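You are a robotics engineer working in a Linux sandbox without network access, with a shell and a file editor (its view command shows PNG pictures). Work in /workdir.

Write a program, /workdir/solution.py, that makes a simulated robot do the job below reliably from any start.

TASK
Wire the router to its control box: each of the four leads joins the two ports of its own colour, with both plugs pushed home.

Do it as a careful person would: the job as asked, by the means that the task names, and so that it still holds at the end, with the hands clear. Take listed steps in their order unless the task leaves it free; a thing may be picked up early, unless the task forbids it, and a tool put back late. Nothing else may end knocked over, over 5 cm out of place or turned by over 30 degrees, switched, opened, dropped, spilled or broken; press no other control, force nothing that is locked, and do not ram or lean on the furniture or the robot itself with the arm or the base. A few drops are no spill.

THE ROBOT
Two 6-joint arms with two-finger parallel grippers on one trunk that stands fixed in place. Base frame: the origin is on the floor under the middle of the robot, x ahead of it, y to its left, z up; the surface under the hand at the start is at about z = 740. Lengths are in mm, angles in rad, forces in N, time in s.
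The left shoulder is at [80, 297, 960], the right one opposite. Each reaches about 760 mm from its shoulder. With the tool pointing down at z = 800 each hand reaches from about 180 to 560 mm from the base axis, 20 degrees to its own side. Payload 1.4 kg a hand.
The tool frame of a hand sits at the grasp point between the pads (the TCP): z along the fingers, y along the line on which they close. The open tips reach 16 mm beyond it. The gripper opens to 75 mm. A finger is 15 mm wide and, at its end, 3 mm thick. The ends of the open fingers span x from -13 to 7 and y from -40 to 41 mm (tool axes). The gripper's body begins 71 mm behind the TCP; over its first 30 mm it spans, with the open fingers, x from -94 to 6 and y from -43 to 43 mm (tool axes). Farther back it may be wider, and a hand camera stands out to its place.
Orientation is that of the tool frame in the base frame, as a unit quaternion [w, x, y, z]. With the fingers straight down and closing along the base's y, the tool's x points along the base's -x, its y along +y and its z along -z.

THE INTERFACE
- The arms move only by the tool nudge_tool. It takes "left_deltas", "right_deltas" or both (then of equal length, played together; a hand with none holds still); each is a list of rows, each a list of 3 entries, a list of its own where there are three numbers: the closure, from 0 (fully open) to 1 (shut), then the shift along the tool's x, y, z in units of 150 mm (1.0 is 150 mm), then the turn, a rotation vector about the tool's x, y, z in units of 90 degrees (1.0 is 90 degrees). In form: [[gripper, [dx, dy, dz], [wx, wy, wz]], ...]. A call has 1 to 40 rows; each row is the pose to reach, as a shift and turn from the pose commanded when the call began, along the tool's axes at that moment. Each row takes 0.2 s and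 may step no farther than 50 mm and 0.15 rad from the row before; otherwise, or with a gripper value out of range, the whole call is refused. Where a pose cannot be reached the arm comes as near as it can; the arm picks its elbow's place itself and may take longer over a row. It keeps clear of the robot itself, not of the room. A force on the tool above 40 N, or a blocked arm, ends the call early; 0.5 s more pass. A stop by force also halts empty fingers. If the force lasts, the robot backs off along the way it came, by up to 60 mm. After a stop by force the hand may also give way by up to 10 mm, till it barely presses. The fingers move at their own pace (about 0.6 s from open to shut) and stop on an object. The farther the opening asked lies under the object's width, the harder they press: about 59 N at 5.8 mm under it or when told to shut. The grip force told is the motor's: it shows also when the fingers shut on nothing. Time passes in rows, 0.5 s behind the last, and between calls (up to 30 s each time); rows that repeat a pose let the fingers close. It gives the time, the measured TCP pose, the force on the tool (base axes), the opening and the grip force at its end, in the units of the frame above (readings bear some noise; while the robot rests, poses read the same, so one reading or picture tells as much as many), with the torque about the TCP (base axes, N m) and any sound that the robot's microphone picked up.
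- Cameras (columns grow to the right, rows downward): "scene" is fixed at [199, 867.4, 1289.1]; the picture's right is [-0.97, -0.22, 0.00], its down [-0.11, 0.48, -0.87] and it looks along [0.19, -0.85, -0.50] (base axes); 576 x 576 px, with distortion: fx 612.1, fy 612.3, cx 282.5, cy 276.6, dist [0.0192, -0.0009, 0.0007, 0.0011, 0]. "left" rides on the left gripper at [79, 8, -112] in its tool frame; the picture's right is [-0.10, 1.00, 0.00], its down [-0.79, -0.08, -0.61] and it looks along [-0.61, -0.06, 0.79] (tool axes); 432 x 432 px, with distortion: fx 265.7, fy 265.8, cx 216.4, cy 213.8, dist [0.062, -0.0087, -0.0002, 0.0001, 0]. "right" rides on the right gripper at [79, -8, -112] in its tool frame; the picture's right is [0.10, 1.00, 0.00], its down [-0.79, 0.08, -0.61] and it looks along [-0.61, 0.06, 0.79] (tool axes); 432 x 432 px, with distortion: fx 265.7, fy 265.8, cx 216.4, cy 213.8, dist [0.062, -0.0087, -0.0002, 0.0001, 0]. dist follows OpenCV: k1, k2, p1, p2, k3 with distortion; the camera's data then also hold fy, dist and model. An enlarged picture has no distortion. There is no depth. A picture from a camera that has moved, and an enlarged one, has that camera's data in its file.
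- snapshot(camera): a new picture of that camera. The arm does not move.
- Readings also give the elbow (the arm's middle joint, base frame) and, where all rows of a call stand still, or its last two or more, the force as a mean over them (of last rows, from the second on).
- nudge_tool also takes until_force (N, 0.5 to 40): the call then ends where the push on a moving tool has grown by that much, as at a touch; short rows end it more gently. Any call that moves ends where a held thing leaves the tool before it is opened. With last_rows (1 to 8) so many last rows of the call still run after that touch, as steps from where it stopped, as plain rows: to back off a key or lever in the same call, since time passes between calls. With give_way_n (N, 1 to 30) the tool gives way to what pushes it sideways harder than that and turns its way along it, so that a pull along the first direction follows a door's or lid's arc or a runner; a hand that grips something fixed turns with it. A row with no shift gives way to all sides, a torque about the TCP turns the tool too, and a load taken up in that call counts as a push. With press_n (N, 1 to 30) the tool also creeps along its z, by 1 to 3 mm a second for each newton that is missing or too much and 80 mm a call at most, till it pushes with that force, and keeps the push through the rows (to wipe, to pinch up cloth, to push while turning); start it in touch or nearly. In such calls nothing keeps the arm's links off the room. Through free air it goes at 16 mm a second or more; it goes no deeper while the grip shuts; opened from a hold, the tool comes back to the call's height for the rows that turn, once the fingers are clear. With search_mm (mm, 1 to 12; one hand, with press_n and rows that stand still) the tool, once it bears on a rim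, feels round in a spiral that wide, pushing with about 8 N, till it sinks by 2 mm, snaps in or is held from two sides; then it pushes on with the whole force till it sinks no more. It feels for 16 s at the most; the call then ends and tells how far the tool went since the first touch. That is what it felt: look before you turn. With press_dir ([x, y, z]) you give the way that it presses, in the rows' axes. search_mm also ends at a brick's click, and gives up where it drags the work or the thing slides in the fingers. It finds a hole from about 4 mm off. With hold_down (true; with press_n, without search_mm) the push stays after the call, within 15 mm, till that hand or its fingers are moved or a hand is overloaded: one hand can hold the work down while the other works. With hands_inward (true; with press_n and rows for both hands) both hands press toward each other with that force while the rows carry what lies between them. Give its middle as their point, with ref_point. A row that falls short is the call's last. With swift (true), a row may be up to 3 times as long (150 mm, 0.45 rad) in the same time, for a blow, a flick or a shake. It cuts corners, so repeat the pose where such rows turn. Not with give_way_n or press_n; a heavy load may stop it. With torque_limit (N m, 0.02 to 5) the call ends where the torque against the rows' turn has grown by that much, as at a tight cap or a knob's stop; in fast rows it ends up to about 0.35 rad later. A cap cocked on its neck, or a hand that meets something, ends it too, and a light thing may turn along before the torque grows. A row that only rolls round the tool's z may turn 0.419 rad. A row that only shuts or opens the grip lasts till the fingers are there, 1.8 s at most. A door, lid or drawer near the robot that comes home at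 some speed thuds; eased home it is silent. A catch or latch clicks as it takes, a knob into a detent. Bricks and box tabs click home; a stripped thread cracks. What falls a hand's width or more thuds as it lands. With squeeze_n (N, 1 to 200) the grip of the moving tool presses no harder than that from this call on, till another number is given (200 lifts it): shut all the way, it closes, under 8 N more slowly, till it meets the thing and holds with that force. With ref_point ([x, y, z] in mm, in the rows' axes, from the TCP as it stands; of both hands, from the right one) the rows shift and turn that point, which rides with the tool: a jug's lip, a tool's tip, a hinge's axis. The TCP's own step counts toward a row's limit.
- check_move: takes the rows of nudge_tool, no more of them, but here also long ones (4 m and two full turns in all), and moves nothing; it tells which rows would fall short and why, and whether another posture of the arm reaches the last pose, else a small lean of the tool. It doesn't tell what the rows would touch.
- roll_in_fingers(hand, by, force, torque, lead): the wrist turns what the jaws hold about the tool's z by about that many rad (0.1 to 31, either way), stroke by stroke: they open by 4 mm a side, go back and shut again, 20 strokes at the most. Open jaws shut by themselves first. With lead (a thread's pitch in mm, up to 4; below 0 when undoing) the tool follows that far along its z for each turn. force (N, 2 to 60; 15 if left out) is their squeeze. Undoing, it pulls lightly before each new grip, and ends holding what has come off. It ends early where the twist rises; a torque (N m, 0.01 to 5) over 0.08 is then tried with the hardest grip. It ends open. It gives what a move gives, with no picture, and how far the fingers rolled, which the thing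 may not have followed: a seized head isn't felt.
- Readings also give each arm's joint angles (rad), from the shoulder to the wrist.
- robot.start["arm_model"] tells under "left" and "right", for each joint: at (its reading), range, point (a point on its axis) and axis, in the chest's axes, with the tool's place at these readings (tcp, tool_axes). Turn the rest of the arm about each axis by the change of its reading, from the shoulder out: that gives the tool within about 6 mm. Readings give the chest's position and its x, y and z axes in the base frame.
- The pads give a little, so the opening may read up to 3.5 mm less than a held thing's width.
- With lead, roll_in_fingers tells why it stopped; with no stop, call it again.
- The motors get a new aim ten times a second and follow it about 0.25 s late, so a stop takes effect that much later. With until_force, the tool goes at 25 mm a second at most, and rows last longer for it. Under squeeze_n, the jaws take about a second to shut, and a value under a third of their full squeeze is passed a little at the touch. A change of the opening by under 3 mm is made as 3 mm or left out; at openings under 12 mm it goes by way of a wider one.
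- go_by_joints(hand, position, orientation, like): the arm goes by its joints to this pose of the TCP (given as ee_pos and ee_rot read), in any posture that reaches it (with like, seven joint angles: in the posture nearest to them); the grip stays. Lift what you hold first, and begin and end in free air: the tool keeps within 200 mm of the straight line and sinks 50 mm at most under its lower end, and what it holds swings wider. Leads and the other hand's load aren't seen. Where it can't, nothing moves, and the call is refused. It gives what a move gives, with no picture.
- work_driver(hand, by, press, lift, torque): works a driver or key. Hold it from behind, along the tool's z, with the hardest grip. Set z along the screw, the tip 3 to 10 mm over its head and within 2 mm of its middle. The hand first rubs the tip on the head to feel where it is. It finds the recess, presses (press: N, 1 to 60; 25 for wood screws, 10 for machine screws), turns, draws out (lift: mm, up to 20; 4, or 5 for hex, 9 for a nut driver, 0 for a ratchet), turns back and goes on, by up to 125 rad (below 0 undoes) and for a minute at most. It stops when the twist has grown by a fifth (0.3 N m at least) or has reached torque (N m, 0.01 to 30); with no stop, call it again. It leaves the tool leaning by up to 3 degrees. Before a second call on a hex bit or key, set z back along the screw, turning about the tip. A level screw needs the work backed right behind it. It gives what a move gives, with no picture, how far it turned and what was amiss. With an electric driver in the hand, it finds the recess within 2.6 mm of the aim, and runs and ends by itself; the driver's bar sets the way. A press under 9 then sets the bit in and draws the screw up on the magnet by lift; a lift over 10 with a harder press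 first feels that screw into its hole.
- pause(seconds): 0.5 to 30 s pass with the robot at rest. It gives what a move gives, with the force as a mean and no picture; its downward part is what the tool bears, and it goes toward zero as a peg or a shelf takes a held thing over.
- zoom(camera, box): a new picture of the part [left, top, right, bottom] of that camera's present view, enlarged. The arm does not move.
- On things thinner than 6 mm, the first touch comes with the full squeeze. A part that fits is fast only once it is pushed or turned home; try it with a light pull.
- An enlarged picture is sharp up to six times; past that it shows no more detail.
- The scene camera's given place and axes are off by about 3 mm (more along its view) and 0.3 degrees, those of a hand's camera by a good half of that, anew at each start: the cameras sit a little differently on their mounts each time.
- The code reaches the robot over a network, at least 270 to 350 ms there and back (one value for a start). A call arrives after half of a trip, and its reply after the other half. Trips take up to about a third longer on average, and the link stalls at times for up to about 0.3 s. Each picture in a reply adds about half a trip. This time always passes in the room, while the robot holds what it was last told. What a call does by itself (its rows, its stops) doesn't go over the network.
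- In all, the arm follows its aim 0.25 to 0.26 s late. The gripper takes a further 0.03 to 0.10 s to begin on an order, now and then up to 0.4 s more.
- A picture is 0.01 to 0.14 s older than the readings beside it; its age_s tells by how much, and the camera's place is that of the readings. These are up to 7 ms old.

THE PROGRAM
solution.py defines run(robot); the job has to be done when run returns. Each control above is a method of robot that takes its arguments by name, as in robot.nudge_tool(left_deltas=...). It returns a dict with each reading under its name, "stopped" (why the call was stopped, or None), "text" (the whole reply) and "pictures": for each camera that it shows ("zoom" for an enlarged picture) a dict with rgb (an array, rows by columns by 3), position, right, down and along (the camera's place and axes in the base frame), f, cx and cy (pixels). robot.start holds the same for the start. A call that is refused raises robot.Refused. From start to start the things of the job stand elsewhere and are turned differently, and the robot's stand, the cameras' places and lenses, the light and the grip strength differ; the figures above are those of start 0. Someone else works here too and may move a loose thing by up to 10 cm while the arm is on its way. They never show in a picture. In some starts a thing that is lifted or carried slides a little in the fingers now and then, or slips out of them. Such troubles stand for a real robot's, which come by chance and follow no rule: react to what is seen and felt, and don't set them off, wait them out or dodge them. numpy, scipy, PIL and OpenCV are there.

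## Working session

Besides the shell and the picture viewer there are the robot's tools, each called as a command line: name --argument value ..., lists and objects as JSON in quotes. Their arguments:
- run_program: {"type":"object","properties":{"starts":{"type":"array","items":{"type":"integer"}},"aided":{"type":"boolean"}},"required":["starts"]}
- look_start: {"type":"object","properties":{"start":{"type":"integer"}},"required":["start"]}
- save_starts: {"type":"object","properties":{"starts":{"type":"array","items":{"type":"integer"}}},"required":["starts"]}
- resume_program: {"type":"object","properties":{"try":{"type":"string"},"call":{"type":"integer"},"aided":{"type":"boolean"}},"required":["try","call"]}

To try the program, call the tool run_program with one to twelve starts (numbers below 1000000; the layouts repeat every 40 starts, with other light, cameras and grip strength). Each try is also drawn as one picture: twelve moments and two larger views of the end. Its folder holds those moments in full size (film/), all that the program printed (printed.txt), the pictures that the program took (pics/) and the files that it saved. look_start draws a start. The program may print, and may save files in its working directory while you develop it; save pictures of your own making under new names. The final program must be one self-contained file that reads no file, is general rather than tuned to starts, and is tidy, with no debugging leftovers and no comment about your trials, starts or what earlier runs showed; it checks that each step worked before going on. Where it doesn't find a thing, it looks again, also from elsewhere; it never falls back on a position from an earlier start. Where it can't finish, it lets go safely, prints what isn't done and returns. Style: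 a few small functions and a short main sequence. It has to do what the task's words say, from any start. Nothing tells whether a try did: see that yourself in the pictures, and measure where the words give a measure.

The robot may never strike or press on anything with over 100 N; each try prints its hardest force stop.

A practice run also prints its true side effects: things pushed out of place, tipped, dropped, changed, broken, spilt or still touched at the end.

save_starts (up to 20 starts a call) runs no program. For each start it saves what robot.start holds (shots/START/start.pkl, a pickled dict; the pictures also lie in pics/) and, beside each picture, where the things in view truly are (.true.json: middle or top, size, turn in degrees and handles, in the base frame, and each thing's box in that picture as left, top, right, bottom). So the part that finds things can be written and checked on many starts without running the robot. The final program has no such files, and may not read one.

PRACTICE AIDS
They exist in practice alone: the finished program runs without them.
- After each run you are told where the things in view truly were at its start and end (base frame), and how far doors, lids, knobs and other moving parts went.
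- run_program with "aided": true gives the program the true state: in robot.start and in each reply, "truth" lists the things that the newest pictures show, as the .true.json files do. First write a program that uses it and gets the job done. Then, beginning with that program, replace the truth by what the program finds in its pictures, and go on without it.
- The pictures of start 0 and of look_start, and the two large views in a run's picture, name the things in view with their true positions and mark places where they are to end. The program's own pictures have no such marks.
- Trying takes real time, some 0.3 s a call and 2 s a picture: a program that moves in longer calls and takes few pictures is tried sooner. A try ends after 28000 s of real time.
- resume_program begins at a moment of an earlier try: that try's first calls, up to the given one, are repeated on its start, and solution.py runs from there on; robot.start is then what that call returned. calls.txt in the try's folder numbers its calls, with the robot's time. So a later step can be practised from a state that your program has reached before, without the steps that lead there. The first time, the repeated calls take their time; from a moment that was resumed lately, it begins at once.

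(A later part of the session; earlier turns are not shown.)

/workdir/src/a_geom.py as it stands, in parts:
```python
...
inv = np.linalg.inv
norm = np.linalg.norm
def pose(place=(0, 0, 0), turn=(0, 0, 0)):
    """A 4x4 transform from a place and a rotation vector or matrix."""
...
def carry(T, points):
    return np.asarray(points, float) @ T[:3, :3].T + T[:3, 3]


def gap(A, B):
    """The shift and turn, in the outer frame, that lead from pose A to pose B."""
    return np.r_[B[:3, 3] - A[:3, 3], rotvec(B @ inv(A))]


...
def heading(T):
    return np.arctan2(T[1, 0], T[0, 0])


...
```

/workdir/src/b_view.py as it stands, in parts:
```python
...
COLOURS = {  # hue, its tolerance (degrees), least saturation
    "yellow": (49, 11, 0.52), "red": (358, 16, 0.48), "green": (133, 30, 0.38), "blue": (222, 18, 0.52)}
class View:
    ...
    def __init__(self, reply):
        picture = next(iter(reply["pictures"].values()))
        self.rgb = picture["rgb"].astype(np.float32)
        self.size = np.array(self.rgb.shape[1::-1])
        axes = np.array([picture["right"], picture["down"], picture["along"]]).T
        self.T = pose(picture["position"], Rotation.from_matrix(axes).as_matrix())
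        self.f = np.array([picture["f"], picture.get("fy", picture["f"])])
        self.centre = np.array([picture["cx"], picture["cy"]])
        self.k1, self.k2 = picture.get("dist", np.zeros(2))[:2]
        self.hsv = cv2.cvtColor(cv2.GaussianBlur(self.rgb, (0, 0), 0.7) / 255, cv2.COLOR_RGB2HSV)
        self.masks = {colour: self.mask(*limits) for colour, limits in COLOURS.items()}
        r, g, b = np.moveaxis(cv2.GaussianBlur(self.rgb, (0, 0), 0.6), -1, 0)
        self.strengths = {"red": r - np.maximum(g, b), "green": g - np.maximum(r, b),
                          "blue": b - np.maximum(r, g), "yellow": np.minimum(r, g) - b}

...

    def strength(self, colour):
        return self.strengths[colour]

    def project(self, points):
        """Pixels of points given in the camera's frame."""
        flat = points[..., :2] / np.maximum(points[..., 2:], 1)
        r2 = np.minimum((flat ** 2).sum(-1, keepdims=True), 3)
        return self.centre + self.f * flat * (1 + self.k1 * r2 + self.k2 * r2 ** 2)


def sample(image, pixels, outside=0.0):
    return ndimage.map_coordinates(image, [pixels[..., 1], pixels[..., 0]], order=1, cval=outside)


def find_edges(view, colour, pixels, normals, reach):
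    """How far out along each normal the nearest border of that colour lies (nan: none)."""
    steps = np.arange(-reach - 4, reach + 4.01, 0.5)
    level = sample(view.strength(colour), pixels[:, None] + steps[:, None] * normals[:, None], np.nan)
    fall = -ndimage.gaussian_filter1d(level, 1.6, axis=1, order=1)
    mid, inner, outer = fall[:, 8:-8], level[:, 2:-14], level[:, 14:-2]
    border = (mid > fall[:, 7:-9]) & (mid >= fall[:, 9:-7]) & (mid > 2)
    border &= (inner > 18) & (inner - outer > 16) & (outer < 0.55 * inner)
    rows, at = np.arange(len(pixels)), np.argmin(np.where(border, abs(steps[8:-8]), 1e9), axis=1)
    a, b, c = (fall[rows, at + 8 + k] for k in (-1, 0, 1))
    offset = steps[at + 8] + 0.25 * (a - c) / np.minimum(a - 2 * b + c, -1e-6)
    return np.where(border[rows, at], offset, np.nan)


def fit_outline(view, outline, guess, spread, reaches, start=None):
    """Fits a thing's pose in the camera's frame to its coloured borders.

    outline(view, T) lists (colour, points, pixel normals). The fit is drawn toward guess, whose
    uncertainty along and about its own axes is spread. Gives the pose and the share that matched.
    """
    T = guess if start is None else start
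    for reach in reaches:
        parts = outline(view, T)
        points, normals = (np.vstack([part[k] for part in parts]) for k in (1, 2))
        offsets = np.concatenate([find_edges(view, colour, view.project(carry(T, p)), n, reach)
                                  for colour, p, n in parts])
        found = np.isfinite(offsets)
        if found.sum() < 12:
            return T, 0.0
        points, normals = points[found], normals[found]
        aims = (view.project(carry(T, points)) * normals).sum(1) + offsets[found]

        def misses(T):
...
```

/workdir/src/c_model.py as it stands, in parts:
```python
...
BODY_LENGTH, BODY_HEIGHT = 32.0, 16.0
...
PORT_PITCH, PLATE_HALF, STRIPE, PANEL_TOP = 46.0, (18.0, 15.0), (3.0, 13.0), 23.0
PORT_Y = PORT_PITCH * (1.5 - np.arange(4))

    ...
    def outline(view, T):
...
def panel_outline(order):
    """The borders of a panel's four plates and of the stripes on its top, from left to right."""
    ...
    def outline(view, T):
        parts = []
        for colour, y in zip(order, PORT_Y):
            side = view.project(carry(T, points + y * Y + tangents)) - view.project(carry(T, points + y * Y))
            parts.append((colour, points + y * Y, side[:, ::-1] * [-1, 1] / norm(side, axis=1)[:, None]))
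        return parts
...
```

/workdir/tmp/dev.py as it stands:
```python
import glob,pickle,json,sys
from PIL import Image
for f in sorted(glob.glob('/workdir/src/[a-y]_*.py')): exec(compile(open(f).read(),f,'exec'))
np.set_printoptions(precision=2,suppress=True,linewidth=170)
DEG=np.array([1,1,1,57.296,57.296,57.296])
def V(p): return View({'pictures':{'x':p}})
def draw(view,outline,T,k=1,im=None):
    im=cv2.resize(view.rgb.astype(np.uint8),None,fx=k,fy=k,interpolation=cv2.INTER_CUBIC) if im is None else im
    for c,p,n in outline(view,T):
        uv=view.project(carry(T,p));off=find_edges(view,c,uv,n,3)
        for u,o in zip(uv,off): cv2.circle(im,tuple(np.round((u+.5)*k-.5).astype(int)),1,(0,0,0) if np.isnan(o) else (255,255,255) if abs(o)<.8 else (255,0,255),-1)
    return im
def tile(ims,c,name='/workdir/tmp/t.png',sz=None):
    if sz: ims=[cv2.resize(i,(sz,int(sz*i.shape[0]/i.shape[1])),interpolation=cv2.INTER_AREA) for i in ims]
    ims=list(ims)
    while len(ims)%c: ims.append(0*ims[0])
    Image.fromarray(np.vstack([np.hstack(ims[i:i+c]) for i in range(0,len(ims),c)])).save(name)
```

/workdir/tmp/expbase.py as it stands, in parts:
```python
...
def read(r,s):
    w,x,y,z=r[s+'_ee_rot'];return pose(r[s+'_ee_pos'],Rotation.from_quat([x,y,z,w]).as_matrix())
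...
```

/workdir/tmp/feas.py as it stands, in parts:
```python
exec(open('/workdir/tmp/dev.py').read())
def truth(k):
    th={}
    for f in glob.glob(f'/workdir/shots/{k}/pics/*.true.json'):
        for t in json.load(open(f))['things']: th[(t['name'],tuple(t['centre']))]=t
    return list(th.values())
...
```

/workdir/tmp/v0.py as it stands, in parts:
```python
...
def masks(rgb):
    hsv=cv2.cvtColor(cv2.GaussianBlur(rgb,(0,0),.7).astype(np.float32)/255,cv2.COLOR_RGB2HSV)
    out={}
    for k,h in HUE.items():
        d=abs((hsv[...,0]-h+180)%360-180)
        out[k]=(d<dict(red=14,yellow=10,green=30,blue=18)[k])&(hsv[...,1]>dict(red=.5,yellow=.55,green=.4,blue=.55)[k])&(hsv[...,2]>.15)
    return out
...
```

View /workdir/tmp/t.png

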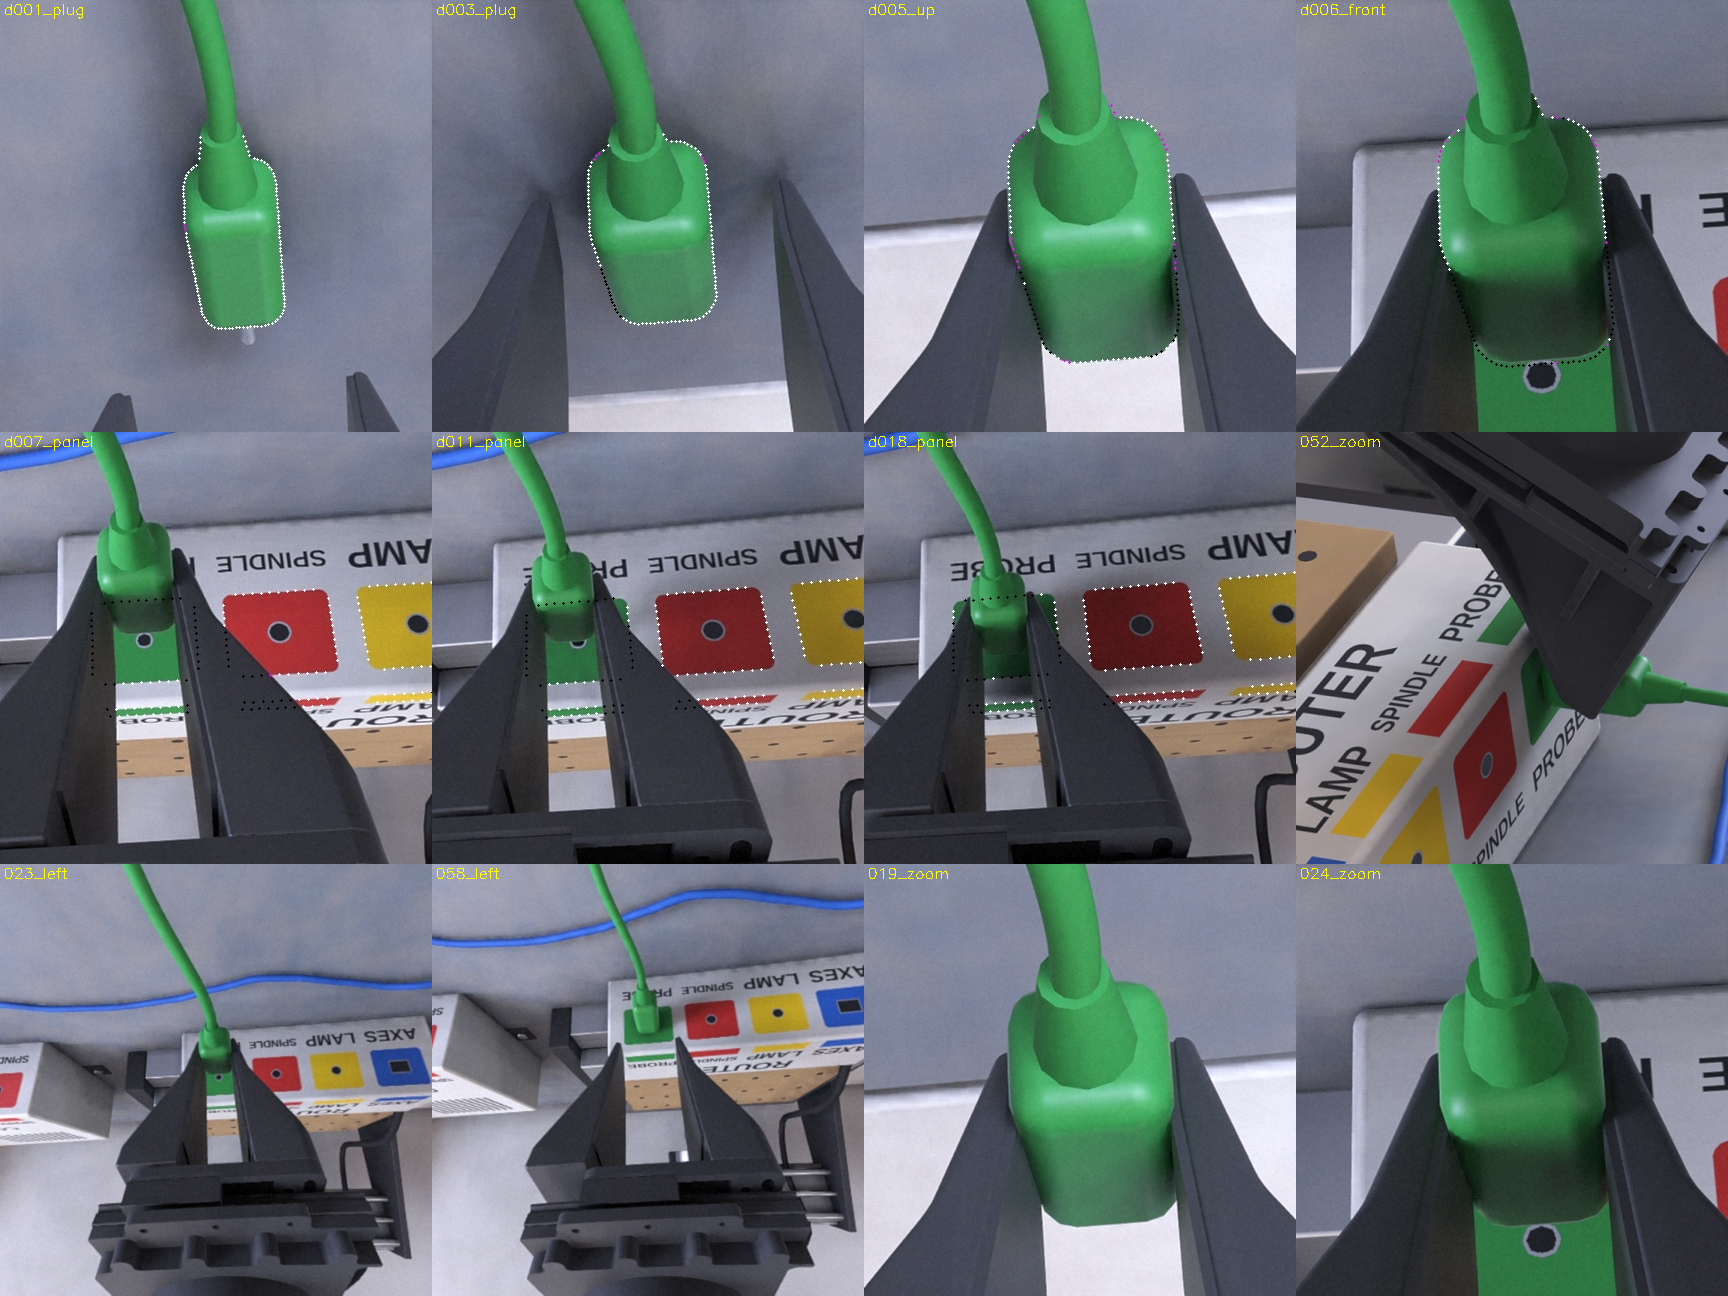

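```bash
cd /workdir; python3 - <<'E'
import re
s=open('src/b_view.py').read()
s=s[:s.index('    def strength(self')]+'''    def project(self, points):
        """Pixels of points given in the camera's frame."""
        flat = points[..., :2] / np.maximum(points[..., 2:], 1)
        r2 = np.minimum((flat ** 2).sum(-1, keepdims=True), 3)
        return self.centre + self.f * flat * (1 + self.k1 * r2 + self.k2 * r2 ** 2)

    def pixels(self, points):
        """Pixels of points given in the base frame."""
        return self.project(carry(inv(self.T), points))


def sample(image, pixels, outside=0.0):
    return ndimage.map_coordinates(image, [pixels[..., 1], pixels[..., 0]], order=1, cval=outside)


def find_edges(view, colour, pixels, normals, reach, faint):
    """How far out along each normal the nearest border of that colour lies (nan: none).

    With faint, any contrast counts where the colour's own border is lost in reflections.
    """
    steps = np.arange(-reach - 4, reach + 4.01, 0.5)
    lines, rows = pixels[:, None] + steps[:, None] * normals[:, None], np.arange(len(pixels))

    def slope(level):
        return ndimage.gaussian_filter1d(level, 1.6, axis=1, order=1)

    def nearest(contrast, allowed):
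        mid = contrast[:, 8:-8]
        peaks = allowed & (mid > contrast[:, 7:-9]) & (mid >= contrast[:, 9:-7])
        at = np.argmin(np.where(peaks, abs(steps[8:-8]), 1e9), axis=1)
        a, b, c = (contrast[rows, at + 8 + k] for k in (-1, 0, 1))
        return np.where(peaks[rows, at], steps[at + 8] + 0.25 * (a - c) / np.minimum(a - 2 * b + c, -1e-6), np.nan)

    level = sample(view.strengths[colour], lines, np.nan)
    fall, inner, outer = -slope(level), level[:, 2:-14], level[:, 14:-2]
    offsets = nearest(fall, (fall[:, 8:-8] > 2) & (inner > 18) & (inner - outer > 16) & (outer < 0.55 * inner))
    if faint:
        change = norm([slope(sample(layer, lines, np.nan)) for layer in view.layers], axis=0)
        strong = change[:, 8:-8] > np.maximum(3, 0.5 * change[:, 8:-8].max(1, keepdims=True))
        offsets = np.where(np.isnan(offsets), nearest(change, strong), offsets)
    return offsets


def fit_outline(view, outline, guess, spread, reach, faint=0):
    """Fits a thing's pose in the base frame to its coloured borders, up to reach pixels from guess.

    outline(view, T) lists (colour, points, pixel normals). The fit is drawn toward guess, whose
    uncertainty along and about its own axes is spread. Once the reach has shrunk to faint, faint
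    borders count too. Gives the pose and the share of the outline that matched.
    """
    T, prior = guess, 1 / np.asarray(spread, float) ** 2
    for reach in [r for r in (40, 24, 16, 10, 6, 4, 3, 3) if r <= reach]:
        parts = outline(view, T)
        points, normals = (np.vstack([part[k] for part in parts]) for k in (1, 2))
        offsets = np.concatenate([find_edges(view, colour, view.pixels(carry(T, p)), n, reach, reach <= faint)
                                  for colour, p, n in parts])
        found = np.isfinite(offsets)
        if found.sum() < 12:
            return T, 0.0
        points, normals = points[found], normals[found]
        aims = (view.pixels(carry(T, points)) * normals).sum(1) + offsets[found]

        def misses(T):
            return (view.pixels(carry(T, points)) * normals).sum(1) - aims

        for scale in np.geomspace(reach / 2, max(reach / 6, 0.35), 4):
            miss = misses(T)
            J = np.array([misses(T @ pose(e[:3], e[3:])) - miss for e in np.eye(6) * 1e-4]).T * 1e4
            weight = 1 / (1 + (miss / scale) ** 2) ** 2 / max(scale, 1) ** 2
            step = np.linalg.solve(J.T * weight @ J + np.diag(prior),
                                   -J.T @ (weight * miss) + prior * gap(np.eye(4), inv(T) @ guess))
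            T = T @ pose(step[:3], step[3:])
    return T, (abs(misses(T)) < 0.8).sum() / len(found)
'''
s=s.replace("""        r, g, b = np.moveaxis(cv2.GaussianBlur(self.rgb, (0, 0), 0.6), -1, 0)
""","""        r, g, b = self.layers = np.moveaxis(cv2.GaussianBlur(self.rgb, (0, 0), 0.6), -1, 0)
""")
open('src/b_view.py','w').write(s)
s=open('src/c_model.py').read()
s=s.replace('view.project(carry(','view.pixels(carry(')
s=s.replace("PORT_Y = PORT","TABLE, PORT_HEIGHT = 740.0, 785.0\nLYING = TABLE + BODY_HEIGHT / 2\nPORT_Y = PORT")
s+='''

class Panel:
    """A row of four ports: its pose, its colours from left to right and those that are plugged."""

    def __init__(self, T, order):
        self.T, self.order, self.outline, self.plugged = T, order, panel_outline(order), set()

    def port(self, colour):
        return self.T @ pose(PORT_Y[self.order.index(colour)] * Y)

    def blocks(self):
        """The space (lowest and highest corner) that the box behind the panel and its plugs take up."""
        plugs = [([-44, y - 9, -8], [0, y + 9, 8]) for colour, y in zip(self.order, PORT_Y) if colour in self.plugged]
        return np.array([([0, -102, TABLE - PORT_HEIGHT], [250, 102, PANEL_TOP])] + plugs, float)


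def corners(low, high):
    return np.array(list(itertools.product(*zip(low, high))), float)


def level_grid(middle, half, height, cell):
    xs, ys = (np.arange(m - h, m + h, cell) for m, h in zip(middle, half))
    return np.stack(np.broadcast_arrays(xs[:, None], ys, height), -1)


def spot_panels(view):
    """Rows of four plates in a picture, the clearest first."""
    found, cell = [], PORT_PITCH / 16
    for yaw in np.radians([0, -12, 12, -24, 24]):
        grid = carry(pose(turn=yaw * Z), level_grid((560, view.T[1, 3]), (220, 480), PORT_HEIGHT, cell))
        plates, pixels = {}, view.pixels(grid)
        for colour, mask in view.masks.items():
            level = sample(mask, pixels)
            flank = cv2.blur(level, (3, 7))
            plates[colour] = cv2.blur(level, (11, 7)) - (np.roll(flank, 9, 1) + np.roll(flank, -9, 1)) / 2
        for order in itertools.permutations(COLOURS):
            row = np.array([np.roll(plates[colour], -round(y / cell), 1) for colour, y in zip(order, PORT_Y)])
            score = (row.mean(0) + row.min(0)) / 2
            at = np.unravel_index(score.argmax(), score.shape)
            found.append((score[at], pose(grid[at], yaw * Z), order))
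    panels = []
    for score, T, order in sorted(found, key=lambda entry: -entry[0]):
        if score > 0.45 and all(norm(T[:3, 3] - panel.T[:3, 3]) > 150 for panel in panels):
            panels.append(Panel(T, order))
    return panels


def plug_pattern(yaw, cell):
    """Weights that answer to a plug seen from above: its colour on body and sleeve, none around them."""
    along, across = carry(pose(turn=-yaw * Z), level_grid((0.5 * cell,) * 2, (20.5 * cell,) * 2, 0, cell)
                          - [0, 0, 0]).T[:2].swapaxes(1, 2)
    across = abs(across)
    zones = [(1.0, (abs(along) < 14) & (across < 6.5)), (0.3, (abs(along + 25) < 7) & (across < 2.5)),
             (-0.7, (abs(along) < 16) & (abs(across - 17) < 3)), (-0.3, (abs(along + 29) < 6) & (abs(across - 12) < 3)),
             (-0.4, (abs(along - 29) < 5) & (across < 8))]
    return sum(weight * zone / zone.sum() for weight, zone in zones).astype(np.float32)


def spot_plugs(view, colour, panels, middle, half):
    """Where plugs of that colour seem to lie on the table, within half of middle; the likeliest first."""
    mask, cell = view.masks[colour].copy(), 2.0
    for panel in panels:
        for low, high in panel.blocks():
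            rim = cv2.convexHull(view.pixels(carry(panel.T, corners(low, high))).clip(-3000, 3000).astype(np.int32))
            cv2.fillConvexPoly(mask, rim, 0)
    grid = level_grid(middle, np.add(half, 40), LYING, cell)
    level, yaws = sample(mask, view.pixels(grid)), np.radians(np.arange(0, 360, 10))
    scores = np.array([cv2.filter2D(level, -1, plug_pattern(yaw, cell)) for yaw in yaws])
    best = scores.max(0)
    best[(abs(grid[..., :2] - middle[:2]) > half).any(-1)] = 0
    plugs = []
    while best.max() > 0.75:
        i, j = np.unravel_index(best.argmax(), best.shape)
        plugs.append(pose(grid[i, j], yaws[scores[:, i, j].argmax()] * Z) @ pose(BODY_LENGTH / 2 * X))
        SC.append(best.max())
        best[norm(grid - grid[i, j], axis=-1) < 26] = 0
    return plugs
'''
s=s.replace('''carry(pose(turn=-yaw * Z), level_grid((0.5 * cell,) * 2, (20.5 * cell,) * 2, 0, cell)
                          - [0, 0, 0]).T[:2].swapaxes(1, 2)''','''np.moveaxis(carry(pose(turn=-yaw * Z), level_grid((1, 1), (41, 41), 0, cell)), -1, 0)[:2]''')
open('src/c_model.py','w').write(s)
s=open('src/a_geom.py').read()
open('src/a_geom.py','w').write('import itertools\n\n'+s)
s=open('tmp/dev.py').read()
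s=s.replace('view.project(carry(T,p));off=find_edges(view,c,uv,n,3)','view.pixels(carry(T,p));off=find_edges(view,c,uv,n,3,faint)').replace('k=1,im=None','k=1,im=None,faint=False')+'\nSC=[]\n'
open('tmp/dev.py','w').write(s)
E
cat > tmp/t1.py <<'E'
__name__='x';exec(open('/workdir/tmp/feas.py').read())
import time
ims=[]
for k in range(40):
    st=pickle.load(open(f'/workdir/shots/{k}/start.pkl','rb'));th=truth(k)
    for s in('left','right'):
        v=V(st['pictures'][s]);t0=time.time();ps=spot_panels(v);t1=time.time()
        line=f'{k} {s[0]} '+' '.join(str(p.T[:2,3].round())+''.join(c[0] for c in p.order)+'%.0f'%np.degrees(heading(p.T)) for p in ps)
        for c in COLOURS:
            SC.clear()
            pl=spot_plugs(v,c,ps,np.array([400,v.T[1,3]]),(160,350))
            for P,sc in zip(pl,SC):
                ts=[t for t in th if t['name']==c+' plug'];t=min(ts,key=lambda t:norm(P[:3,3]-t['centre']))
                d=norm(P[:3,3]-t['centre']);dy=(np.degrees(heading(P))-90-t['yaw']+180)%360-180
                line+=f' | {c[0]} {sc:.2f} '+(f'{d:.0f} {dy:.0f}' if d<45 else f'FALSE{P[:2,3].round()}')
        print(line)
print(t1-t0,time.time()-t1)
E
python3 tmp/t1.py
```

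```text
0 l  | y 1.30 29 -3 | y 0.82 30 167 | r 1.30 30 -2 | r 0.85 28 168 | g 1.29 25 0 | g 1.27 FALSE[555. -44.] | g 0.83 33 170 | b 1.28 15 1 | b 1.28 28 1 | b 0.89 FALSE[477. -40.]
0 r  | y 1.12 28 2 | r 1.21 34 -8 | g 1.28 31 0 | g 0.76 38 170 | b 1.26 33 1 | b 0.76 40 161
1 l  | y 1.29 12 0 | y 1.27 FALSE[ 541. -104.] | y 0.86 FALSE[283. 311.] | r 1.30 15 1 | r 1.19 FALSE[517. 265.] | r 0.87 44 171 | r 0.87 FALSE[555. 271.] | r 0.78 FALSE[522. 323.] | g 1.28 19 3 | g 1.25 FALSE[539. -54.] | g 1.13 FALSE[527. 258.] | g 1.00 28 3 | g 0.81 44 173 | g 0.80 FALSE[ 559. -108.] | b 1.30 21 1 | b 1.23 FALSE[509. 369.] | b 1.11 FALSE[549. -42.] | b 0.83 43 -159 | b 0.79 38 161 | b 0.78 FALSE[516. 427.]
1 r [492. -25.]rbgy0 | y 1.30 20 0 | y 0.84 38 170 | r 1.30 23 1 | r 0.90 FALSE[523. 275.] | r 0.85 35 -179 | g 1.27 FALSE[522. 236.] | g 1.25 21 3 | g 0.95 FALSE[545. 289.] | g 0.76 37 173 | b 0.76 25 -179
2 l  | y 1.29 19 0 | y 1.07 24 -175 | y 0.91 42 170 | y 0.76 34 5 | r 1.30 18 -5 | r 1.14 FALSE[535. -46.] | r 0.96 FALSE[546. 231.] | r 0.76 45 175 | g 1.30 14 -1 | g 1.29 24 -1 | g 1.13 FALSE[535. 199.] | g 0.85 FALSE[361. 313.] | g 0.84 35 -171 | b 1.28 28 4 | b 1.27 19 -6 | b 0.86 30 -166 | b 0.77 FALSE[470. 283.]
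2 r [495. -85.]rbgy0 | y 1.19 26 -5 | r 1.29 26 -5 | r 1.27 FALSE[552. 263.] | r 0.97 FALSE[522. 213.] | g 1.30 28 -1 | g 0.78 30 169
3 l  | y 1.18 11 2 | r 1.30 15 1 | r 0.76 42 161 | g 1.26 13 2 | b 1.02 28 -153 | b 0.81 FALSE[354. 760.] | b 0.81 FALSE[346. 816.] | b 0.79 FALSE[446. 772.]
3 r  | y 1.16 20 -1 | g 1.30 19 -8
4 l  | y 1.29 18 -2 | y 0.88 42 178 | y 0.76 27 8 | r 1.29 18 -1 | r 0.96 37 -161 | r 0.81 41 169 | g 1.28 18 -2 | g 1.27 34 8 | g 0.81 42 -172 | g 0.78 42 178
4 r [ 573. -174.]rbgy0 | y 1.30 15 -2 | r 1.30 17 -1 | r 0.79 FALSE[ 419. -235.] | g 1.27 25 -2 | g 0.77 FALSE[ 468. -198.]
5 l  | y 1.26 16 -4 | r 1.29 11 4 | g 1.25 FALSE[516. 169.] | g 1.15 14 0 | b 1.25 13 0 | b 0.84 FALSE[298. 657.] | b 0.81 FALSE[288. 753.] | b 0.79 FALSE[434. 666.]
5 r [484. -68.]rbgy0 [498. 259.]byrg0 | y 1.29 13 -3 | y 0.81 FALSE[ 309. -176.] | r 1.29 12 -2 | r 0.82 FALSE[ 317. -104.] | g 1.26 14 1 | b 1.26 17 0
6 l  | y 1.29 FALSE[ 513. -188.] | y 1.22 9 0 | y 0.95 FALSE[ 493. -134.] | r 1.30 19 -1 | r 1.13 FALSE[505. 208.] | r 0.87 41 169 | g 1.28 16 -2 | g 1.27 FALSE[499. -98.] | g 1.10 FALSE[505. 160.] | g 0.81 FALSE[359. 252.] | b 1.29 18 -1 | b 0.94 FALSE[520. 357.] | b 0.93 FALSE[518. -94.] | b 0.83 FALSE[ 424. -167.] | b 0.81 45 169
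6 r [507. -76.]rbgy0 | y 1.28 6 -10 | y 0.78 FALSE[303. -66.] | r 1.29 13 -1 | r 0.82 FALSE[ 353. -100.] | g 1.29 14 -2 | g 0.78 44 178
7 l [475. 354.]byrg0 | y 1.27 15 5 | y 0.81 FALSE[272. 330.] | r 1.30 20 5 | r 0.82 FALSE[292. 414.] | g 1.28 20 1 | g 1.14 FALSE[534.  -2.] | g 0.76 45 -169 | b 1.30 29 2 | b 1.23 25 -158 | b 0.91 FALSE[528.  32.] | b 0.84 FALSE[433. 460.]
7 r  | y 0.89 11 175 | g 0.85 25 -179
8 l  | y 1.28 12 1 | y 0.95 FALSE[523. 197.] | y 0.77 FALSE[309. 239.] | r 1.29 11 0 | r 1.15 FALSE[533. 139.] | r 0.83 FALSE[343. 243.] | g 1.29 13 -3 | g 1.27 FALSE[ 539. -197.] | g 1.16 FALSE[541.  87.] | g 0.80 FALSE[395. 233.] | b 1.30 13 1 | b 1.28 FALSE[ 553. -185.] | b 1.06 FALSE[ 533. -131.] | b 0.88 14 -159 | b 0.76 FALSE[467. 263.]
8 r [ 498. -116.]rbgy0 | y 1.25 9 1 | r 1.30 10 0 | r 0.82 FALSE[ 370. -332.] | r 0.81 FALSE[ 345. -168.] | r 0.79 FALSE[ 373. -361.] | g 1.28 FALSE[533. 157.] | g 1.24 12 -3 | b 1.28 13 1
9 l  | y 1.29 14 0 | y 0.89 FALSE[355. 304.] | r 1.29 15 -8 | r 1.21 34 -4 | r 0.82 27 -164 | r 0.81 FALSE[397. 306.] | g 1.15 10 -1 | g 0.79 FALSE[433. 198.] | b 1.21 12 -3
9 r [ 521. -134.]rbgy0 | y 1.26 32 0 | y 0.88 FALSE[535. 196.] | y 0.82 29 170 | r 1.28 30 6 | r 1.27 FALSE[555. 204.] | r 0.80 FALSE[535. 150.] | r 0.75 31 166 | g 1.26 32 -2 | b 0.98 23 -3
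10 l  | y 1.30 42 0 | y 1.24 FALSE[ 544. -117.] | y 0.87 17 170 | r 1.29 12 1 | r 1.24 35 1 | r 1.10 FALSE[550.  31.] | r 0.84 FALSE[546. 235.] | r 0.82 FALSE[381. -49.] | g 1.29 37 -6 | g 1.23 18 4 | g 0.88 FALSE[552. 181.] | g 0.78 23 174 | g 0.77 FALSE[ 386. -147.] | b 1.29 41 -4 | b 1.26 17 6 | b 0.87 17 -164
10 r [524. -74.]rbgy0 | y 1.29 20 0 | y 0.81 FALSE[ 325. -190.] | r 1.30 21 1 | r 0.78 41 171 | g 1.22 20 4 | b 1.20 28 -4
11 l [521. 289.]byrg0 | y 1.30 30 -2 | y 0.80 44 168 | r 1.30 36 -2 | r 1.26 FALSE[533.  17.] | r 0.87 FALSE[349. 398.] | r 0.76 FALSE[543. -40.] | g 1.28 33 -2 | g 0.81 FALSE[411. 384.] | b 1.29 34 -3 | b 1.00 FALSE[529. -33.] | b 0.80 FALSE[453. 332.]
11 r  | y 1.22 16 -2 | y 0.86 43 -172 | g 1.14 34 168 | b 1.20 10 -3
12 l  | y 1.28 FALSE[ 513. -153.] | y 1.28 15 3 | y 0.81 FALSE[297. 322.] | r 1.30 15 0 | r 1.13 23 2 | r 1.13 FALSE[507. 210.] | r 0.88 35 -178 | r 0.87 FALSE[335. 356.] | g 1.28 12 -4 | g 1.28 FALSE[ 513. -103.] | g 1.10 FALSE[509. 160.] | g 0.86 FALSE[ 533. -157.] | b 1.30 17 -3 | b 1.02 FALSE[ 530. -100.] | b 0.87 FALSE[419. 282.]
12 r  | y 1.29 FALSE[521. -91.] | y 0.89 FALSE[ 501. -145.] | r 1.08 38 -28 | g 1.26 31 -2 | g 0.80 FALSE[499. -99.] | g 0.80 27 168 | b 1.23 19 7
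13 l  | y 1.29 24 -5 | y 1.25 FALSE[ 493. -197.] | y 0.84 FALSE[ 473. -143.] | y 0.78 37 165 | r 1.23 30 -1 | r 1.21 9 -9 | r 1.11 FALSE[507. 243.] | g 1.27 14 -1 | g 1.21 FALSE[ 481. -105.] | g 1.05 FALSE[495. 192.] | g 0.83 FALSE[365. 276.] | g 0.77 FALSE[ 495. -162.] | b 1.30 11 -1 | b 1.29 37 -1 | b 1.25 FALSE[497. -97.] | b 1.21 FALSE[511. 343.] | b 0.82 FALSE[477. -43.] | b 0.81 FALSE[ 393. -108.] | b 0.79 FALSE[405. 327.] | b 0.78 FALSE[491. 289.]
13 r [492. -51.]rbgy0 [484. 274.]byrg0 | y 1.28 9 3 | y 0.82 FALSE[ 309. -181.] | r 1.30 6 -1 | r 0.76 FALSE[341. -63.] | g 1.27 4 -1 | g 0.78 FALSE[ 383. -145.] | b 1.15 10 -1
14 l [544. 297.]byrg0 | y 1.28 27 1 | y 0.81 32 171 | r 1.29 23 1 | r 0.76 35 171 | g 1.29 25 -8 | g 1.28 FALSE[552. -51.] | g 1.01 23 -8 | g 0.75 37 172 | b 0.75 45 -8
14 r  | y 1.28 FALSE[549. -83.] | r 1.25 39 1 | r 0.77 25 -179 | g 1.23 40 2 | g 0.77 26 -178 | b 1.22 33 2
15 l  | y 1.27 38 2 | r 0.97 40 0 | b 0.81 FALSE[350. 635.] | b 0.81 FALSE[336. 731.] | b 0.78 FALSE[464. 652.]
15 r [ 507. -125.]rbgy0 | y 1.30 28 2 | y 0.83 38 172 | r 1.30 32 -2 | r 1.29 FALSE[552. 214.] | r 0.99 FALSE[529. 161.] | r 0.86 38 168 | g 1.26 FALSE[533. 123.] | g 1.24 30 8 | g 0.84 FALSE[553. 177.] | g 0.77 42 178 | b 1.25 32 -2 | b 1.00 FALSE[459. 189.]
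16 l  | y 1.30 15 1 | y 1.29 FALSE[ 529. -158.] | y 0.80 43 171 | r 1.30 15 1 | r 1.11 FALSE[522. 255.] | r 1.10 20 1 | r 0.88 44 171 | r 0.77 FALSE[556. 261.] | g 1.28 14 3 | g 1.27 FALSE[ 529. -108.] | g 1.14 FALSE[521. 203.] | g 0.86 45 173 | g 0.82 FALSE[ 549. -162.] | g 0.76 FALSE[558. 209.] | b 1.30 16 -3 | b 1.30 25 7 | b 1.13 FALSE[532. 363.] | b 0.87 FALSE[502. 313.] | b 0.83 43 167 | b 0.80 41 167
16 r [487. -77.]rbgy0 | y 1.23 15 1 | r 1.28 12 1 | r 1.11 FALSE[539. 238.] | r 0.75 FALSE[323. -83.] | g 1.27 19 -7 | b 1.28 17 -3
17 l  | y 1.28 17 -2 | r 1.28 19 7 | r 1.10 24 -163 | g 1.29 18 -1 | g 1.29 30 9 | g 0.87 36 -171 | g 0.83 FALSE[413. 440.]
17 r [553.  58.]rbgy0 | y 1.27 8 -2 | y 0.77 FALSE[351.  -4.] | r 1.30 9 -3 | r 0.79 FALSE[413.   6.] | g 1.30 11 -1 | g 0.80 FALSE[453.  24.] | b 1.18 17 -2
18 l [487. 367.]byrg0 [507.  48.]rbgy0 | y 1.26 20 0 | r 1.29 28 -1 | r 0.81 34 169 | g 1.29 27 8 | b 1.30 38 1 | b 0.94 FALSE[471.  38.] | b 0.78 25 -169
18 r [490.  53.]rbgy0 | y 1.30 2 0 | y 0.81 FALSE[ 287. -113.] | r 1.30 2 -1 | r 0.77 FALSE[357. -23.] | g 1.28 FALSE[513. 328.] | g 1.22 5 -2 | b 1.28 5 1
19 l [481. 255.]byrg0 | y 1.29 FALSE[ 499. -141.] | y 1.29 27 2 | y 0.90 34 172 | r 1.30 26 -1 | r 1.29 15 -1 | r 0.89 34 169 | r 0.86 FALSE[339. -97.] | g 1.29 24 0 | g 1.26 13 0 | g 1.24 FALSE[501. -91.] | g 0.88 36 170 | g 0.77 FALSE[ 515. -148.] | g 0.76 FALSE[ 378. -118.] | b 1.29 23 0 | b 1.14 FALSE[515. -85.] | b 0.81 FALSE[495. -31.] | b 0.77 39 160
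19 r [512. -56.]rbgy0 [538. 289.]byrg0 | y 1.24 11 2 | y 0.77 FALSE[ 291. -124.] | r 1.30 12 -1 | r 0.84 FALSE[371. -82.] | g 1.28 12 0 | g 0.77 FALSE[ 405. -108.] | b 0.91 22 -130
20 l  | y 1.30 17 0 | y 1.01 FALSE[543. -92.] | y 0.85 FALSE[517. 325.] | y 0.85 41 170 | r 1.30 22 2 | r 1.16 FALSE[529. 269.] | r 0.88 36 172 | g 1.29 23 0 | g 1.24 38 10 | g 1.23 FALSE[559. -94.] | g 1.13 FALSE[539. 217.] | g 0.87 FALSE[539. -40.] | g 0.85 FALSE[435. -46.] | g 0.79 35 170 | b 1.30 39 9 | b 1.30 26 -1 | b 1.23 FALSE[543.  -0.] | b 0.81 FALSE[485. -50.] | b 0.81 32 169 | b 0.76 FALSE[557. -57.]
20 r  | y 1.28 13 0 | y 1.09 FALSE[516. -25.] | y 0.79 FALSE[287. -65.] | r 1.29 16 2 | r 0.81 FALSE[331.  -1.] | g 1.24 24 0 | g 1.14 FALSE[513. -17.] | b 1.22 27 -1 | b 0.97 FALSE[515.  35.]
21 l [501. 245.]byrg0 | y 1.27 16 -2 | y 0.79 43 168 | r 1.30 17 -1 | r 1.28 FALSE[539. -57.] | r 0.88 42 169 | r 0.85 FALSE[519.  -3.] | g 1.27 17 -5 | g 0.81 FALSE[417. 249.] | g 0.80 FALSE[ 527. -104.] | b 1.30 17 3 | b 1.18 FALSE[527. -69.] | b 0.82 42 163
21 r [466. -60.]rbgy0 | y 1.30 17 6 | y 0.80 42 -174 | r 1.30 21 6 | r 1.29 FALSE[467. 241.] | r 0.87 FALSE[487. 295.] | r 0.82 40 176 | g 1.29 FALSE[471. 193.] | g 1.19 9 6 | b 1.23 11 10
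22 l [536. 287.]byrg0 | y 1.29 4 0 | y 0.81 FALSE[335. 343.] | r 1.29 5 0 | r 0.82 FALSE[383. 363.] | g 1.29 1 -2 | g 0.79 FALSE[439. 277.] | b 1.30 7 -2 | b 1.24 5 -162 | b 0.83 FALSE[467. 395.]
22 r [512. -43.]rbgy0 | y 1.29 37 0 | y 0.81 32 160 | r 1.30 39 0 | r 0.79 38 -170 | g 1.30 41 -3 | g 1.28 11 -2 | g 0.77 FALSE[441. 269.] | b 1.28 FALSE[ 470. -108.]
23 l [ 521. -170.]rbgy0 | y 1.29 11 2 | y 1.13 FALSE[537. 228.] | y 0.84 FALSE[306. 194.] | r 1.26 13 -5 | r 1.17 FALSE[533. 134.] | r 0.84 FALSE[312. 280.] | g 1.27 14 -2 | g 1.15 FALSE[535. 124.] | g 0.75 FALSE[399. 192.] | b 0.95 14 -1
23 r [ 492. -111.]rbgy0 | y 1.29 13 -1 | y 0.81 45 -171 | y 0.79 FALSE[511. 234.] | r 1.30 16 6 | r 1.24 FALSE[515. 199.] | r 0.91 FALSE[538. 252.] | r 0.81 43 -174 | g 1.26 12 -2 | g 0.98 27 168 | g 0.81 FALSE[ 411. -218.] | b 0.89 30 159 | b 0.81 17 -141
24 l  | y 1.29 FALSE[ 519. -167.] | y 1.28 14 3 | y 0.76 FALSE[311. 253.] | r 1.30 14 -1 | r 1.14 FALSE[537. 249.] | r 0.95 7 -1 | r 0.86 45 169 | r 0.76 FALSE[514. 196.] | g 1.29 FALSE[ 535. -157.] | g 1.29 12 1 | g 1.12 FALSE[533. 196.] | g 0.92 FALSE[ 515. -103.] | g 0.84 FALSE[387. 302.] | b 1.30 14 -2 | b 1.23 16 -162 | b 0.81 FALSE[457. 295.] | b 0.78 FALSE[512. 328.]
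24 r  | y 1.29 FALSE[ 477. -103.] | y 1.20 26 2 | g 1.29 32 1 | g 0.88 FALSE[ 346. -118.] | b 1.28 29 8
25 l  | y 1.28 23 -4 | y 1.28 FALSE[ 493. -145.] | y 0.99 FALSE[494. 270.] | y 0.82 38 166 | r 1.30 19 2 | r 1.30 16 -5 | r 1.12 FALSE[505. 208.] | r 0.86 FALSE[425. -73.] | r 0.78 FALSE[405. 353.] | g 1.29 19 -3 | g 1.27 FALSE[ 509. -139.] | g 1.10 FALSE[511. 199.] | g 0.81 FALSE[489. -85.] | g 0.80 42 167 | b 1.30 17 -6 | b 0.87 FALSE[514. -98.] | b 0.77 FALSE[ 415. -145.] | b 0.76 44 164
25 r  | y 1.29 24 -4 | y 1.25 FALSE[497. 220.] | y 1.01 38 -4 | y 0.85 FALSE[273. 155.] | r 1.08 FALSE[515. -12.] | r 1.03 31 2 | r 0.97 FALSE[488. 185.] | g 1.27 FALSE[ 336. -255.] | g 1.10 FALSE[ 505. -113.] | g 0.85 FALSE[322. 263.] | b 1.28 43 -6 | b 1.26 FALSE[ 437. -243.] | b 0.92 FALSE[495. 260.] | b 0.81 FALSE[388. 227.]
26 l [478. 255.]byrg0 | y 1.29 35 0 | y 0.85 27 170 | r 1.29 32 0 | r 1.19 FALSE[483.  11.] | r 0.80 32 170 | r 0.78 FALSE[497. -46.] | g 1.30 29 -2 | g 1.16 FALSE[485. -86.] | g 0.84 33 168 | b 1.30 23 -6 | b 1.30 31 -6 | b 1.19 FALSE[481. -37.] | b 0.92 38 164 | b 0.81 FALSE[495. -94.]
26 r [461. -82.]rbgy0 [455. 217.]byrg0 | y 1.27 34 0 | y 0.78 31 170 | r 1.28 36 0 | r 0.82 30 170 | g 1.24 36 -2 | g 0.79 40 -172 | b 1.25 36 4
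27 l  | y 1.00 25 4 | y 0.87 FALSE[562. 110.] | r 1.25 26 2 | r 1.10 FALSE[543. 115.] | g 1.24 26 -2 | g 0.81 FALSE[399. 164.] | b 1.00 FALSE[542. 543.] | b 0.84 FALSE[316. 568.] | b 0.81 FALSE[304. 700.] | b 0.78 FALSE[460. 586.]
27 r [ 484. -191.]rbgy0 | y 1.27 FALSE[503. 146.] | r 1.29 36 2 | r 1.26 FALSE[503.  98.] | r 0.82 22 172 | r 0.80 FALSE[523. 152.] | g 1.28 40 -2 | g 0.92 35 -2 | b 0.76 31 -119
28 l  | y 1.27 11 -1 | y 1.06 36 -1 | y 0.85 FALSE[333. 227.] | r 1.30 FALSE[ 404. -261.] | r 1.28 10 1 | r 0.92 15 -169 | r 0.79 FALSE[403. 251.] | g 1.30 FALSE[ 469. -273.] | g 1.29 12 0 | g 0.89 18 -170 | g 0.82 FALSE[447. 243.] | b 1.24 FALSE[ 514. -281.] | b 0.80 23 -49 | b 0.79 32 161
28 r [ 521. -189.]rbgy0 | y 1.30 39 -1 | y 1.27 FALSE[560. 179.] | y 0.92 FALSE[537. 126.] | y 0.84 22 169 | r 1.30 38 1 | r 1.26 FALSE[555. 134.] | r 0.80 23 171 | r 0.80 FALSE[532.  81.] | g 1.26 40 0 | g 0.79 23 170 | b 0.94 FALSE[537. 172.]
29 l [481. 247.]byrg0 | y 1.30 22 -2 | y 0.80 38 168 | r 1.29 20 -1 | r 1.28 FALSE[499.  -1.] | r 0.82 40 169 | r 0.78 FALSE[538. -66.] | r 0.75 FALSE[513. -58.] | g 1.30 19 -1 | g 1.21 FALSE[499. -97.] | g 0.83 43 169 | b 1.29 19 -1 | b 1.03 FALSE[515. -95.] | b 0.85 FALSE[495. -41.] | b 0.75 43 169
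29 r [510. -56.]rbgy0 | r 1.29 7 -1 | r 0.80 FALSE[ 361. -140.] | g 1.28 11 -1 | g 1.08 FALSE[550. 238.] | b 0.88 22 -1
30 l  | y 1.29 9 5 | y 0.95 FALSE[545. 362.] | y 0.82 FALSE[329. 269.] | r 1.29 15 4 | r 0.76 FALSE[327. 419.] | g 1.20 10 0 | b 1.24 14 -2 | b 0.93 FALSE[550. 409.] | b 0.81 FALSE[318. 807.] | b 0.80 FALSE[322. 743.] | b 0.80 FALSE[430. 745.] | b 0.77 FALSE[473. 870.] | b 0.76 FALSE[494. 829.]
30 r [518.  20.]rbgy0 | y 1.07 28 -3 | r 1.30 25 4 | r 0.77 37 174 | g 1.18 28 0 | g 1.02 FALSE[540. 293.] | b 1.13 29 -2
31 l  | y 1.29 30 1 | y 1.29 FALSE[ 507. -240.] | y 0.77 28 171 | r 1.28 28 2 | r 1.11 FALSE[521. 117.] | r 0.80 30 172 | g 1.29 27 -3 | g 1.21 5 7 | g 1.21 FALSE[ 523. -234.] | g 1.07 FALSE[524. 109.] | g 0.83 FALSE[ 385. -213.] | g 0.81 FALSE[ 503. -180.] | g 0.81 31 167 | b 1.30 9 0 | b 1.29 28 -10 | b 0.82 30 160 | b 0.77 FALSE[ 430. -207.]
31 r [ 484. -167.]rbgy0 [464. 135.]byrg0 | y 1.26 26 1 | y 0.80 32 171 | r 1.30 26 2 | r 0.79 32 172 | g 1.28 19 7 | g 0.77 40 -173 | b 1.10 21 10
32 l  | r 1.30 26 4 | r 0.90 FALSE[550. 140.] | r 0.77 FALSE[353. 238.] | g 1.27 28 1 | b 0.81 FALSE[294. 716.] | b 0.81 FALSE[310. 608.] | b 0.77 FALSE[432. 624.]
32 r [ 490. -101.]rbgy0 | y 1.16 23 -1 | y 1.06 7 -1 | r 1.29 FALSE[505. 208.] | r 1.28 8 4 | r 0.83 FALSE[528. 261.] | r 0.78 FALSE[ 311. -183.] | g 1.27 4 1 | g 0.78 FALSE[ 388. -184.] | b 1.11 8 11 | b 0.90 27 161
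33 l  | y 1.30 19 1 | y 1.27 FALSE[525. -54.] | y 0.86 40 171 | r 1.30 20 -3 | r 1.12 FALSE[533. 358.] | r 0.89 5 -3 | r 0.86 39 167 | r 0.82 FALSE[558. 312.] | g 1.30 19 0 | g 1.29 FALSE[525.  -4.] | g 1.28 14 0 | g 1.14 FALSE[523. 304.] | g 0.87 FALSE[545. -59.] | g 0.80 39 170 | b 0.92 22 -66
33 r [481.  27.]rbgy0 | y 1.25 26 -1 | y 0.76 32 169 | r 1.27 26 7 | r 0.79 33 -173 | g 1.30 23 0 | g 1.28 FALSE[495. 285.]
34 l  | y 1.25 30 -7 | r 1.30 30 -4 | r 0.81 44 166 | g 1.10 41 -19 | b 1.07 FALSE[526. 368.] | b 1.03 24 -174
34 r [527. -76.]rbgy0 | y 1.29 22 2 | r 1.29 30 -4 | r 1.27 23 -3 | r 0.89 29 166 | r 0.75 FALSE[ 321. -213.] | g 1.23 23 1 | g 0.78 FALSE[ 416. -175.] | b 0.81 FALSE[501. 257.]
35 l  | y 1.30 22 -1 | y 0.95 FALSE[ 529. -163.] | y 0.82 FALSE[317. 324.] | y 0.79 FALSE[531. 259.] | r 1.30 25 0 | r 1.22 24 0 | r 1.12 FALSE[541. 203.] | r 0.88 45 170 | g 1.30 33 3 | g 1.30 30 -7 | g 1.29 FALSE[ 549. -165.] | g 1.14 FALSE[545. 194.] | g 0.88 FALSE[ 529. -111.] | g 0.81 30 -177 | b 1.30 35 2 | b 1.29 28 2 | b 0.94 FALSE[528. -86.] | b 0.86 FALSE[481. 357.] | b 0.78 28 -168
35 r  | y 1.28 FALSE[547. -90.] | y 1.05 21 169 | y 0.98 FALSE[ 524. -142.] | r 1.29 27 0 | r 0.78 35 -180 | g 1.27 24 -7 | g 0.84 40 173 | b 1.25 25 2
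36 l  | y 1.19 24 0 | y 0.88 FALSE[526. 249.] | r 1.30 25 -7 | r 1.17 FALSE[526. 190.] | r 0.82 FALSE[367. 312.] | r 0.78 FALSE[552. 241.] | g 1.29 FALSE[ 511. -136.] | g 1.28 19 -7 | g 1.11 FALSE[537. 179.] | g 0.94 FALSE[ 531. -190.] | g 0.75 FALSE[331. 216.] | b 1.30 21 -4 | b 1.26 FALSE[ 529. -126.] | b 1.24 18 -164 | b 0.98 FALSE[509. -72.] | b 0.86 FALSE[447. 304.]
36 r [492. -73.]rbgy0 | y 1.25 14 3 | y 0.80 44 173 | r 1.29 16 3 | r 1.28 FALSE[527. 241.] | r 0.76 42 173 | g 1.29 14 -4 | g 0.82 8 3 | g 0.75 45 176 | b 1.21 7 6
37 l  | y 1.21 8 5 | y 0.97 FALSE[504. 209.] | r 1.27 8 5 | r 1.15 FALSE[515. 148.] | r 0.80 FALSE[550. 200.] | r 0.79 FALSE[276. 228.] | g 1.29 5 -2 | g 1.29 FALSE[ 537. -218.] | g 1.16 FALSE[517. 139.] | g 1.02 FALSE[ 517. -163.] | g 0.99 21 -2 | g 0.86 FALSE[377. 268.] | g 0.76 FALSE[552. 144.] | b 1.30 6 -4 | b 1.29 FALSE[ 521. -121.] | b 0.80 FALSE[ 541. -176.] | b 0.80 FALSE[427. 204.]
37 r [ 501. -122.]rbgy0 | y 1.06 12 -5 | r 1.29 8 -9 | r 0.77 FALSE[ 323. -183.] | g 1.26 13 -2 | g 1.26 FALSE[553. 150.] | g 0.78 FALSE[ 411. -157.] | b 0.77 18 -124
38 l  | y 1.29 32 0 | y 1.29 FALSE[515. -88.] | y 0.82 28 170 | r 1.30 32 -1 | r 1.29 6 -1 | r 1.00 FALSE[513.  57.] | r 0.92 FALSE[516. 278.] | r 0.90 28 169 | r 0.75 FALSE[353. -45.] | g 1.30 26 -1 | g 1.26 4 -2 | g 1.15 FALSE[510. -43.] | g 1.13 FALSE[533. 263.] | g 0.84 34 169 | g 0.79 FALSE[540. -93.] | g 0.79 FALSE[ 417. -115.] | g 0.77 FALSE[560. 269.] | b 1.30 30 1 | b 1.29 7 -4 | b 1.26 FALSE[525. 374.] | b 0.87 FALSE[545. 428.] | b 0.85 29 161 | b 0.77 FALSE[445. -38.]
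38 r [492.   2.]rbgy0 | y 1.29 9 0 | y 0.79 FALSE[289. -77.] | r 1.28 7 -1 | r 0.79 FALSE[349. -33.] | g 1.26 FALSE[534. 289.] | b 1.29 10 -4
39 l  | y 1.21 12 1 | y 0.94 FALSE[546. 364.] | r 1.29 13 0 | r 0.80 FALSE[357. 450.] | g 1.24 18 7 | b 1.23 23 0 | b 0.81 FALSE[318. 748.] | b 0.81 FALSE[318. 798.] | b 0.80 FALSE[437. 849.] | b 0.80 FALSE[442. 755.] | b 0.76 FALSE[544. 410.]
39 r [536.  15.]rbgy0 | y 1.30 41 1 | y 0.80 19 171 | y 0.76 44 -179 | r 1.30 36 0 | r 0.80 22 170 | g 1.30 35 7 | g 0.77 FALSE[540. 277.] | g 0.76 24 -173 | b 1.21 34 0
0.13406801223754883 2.6299519538879395
```

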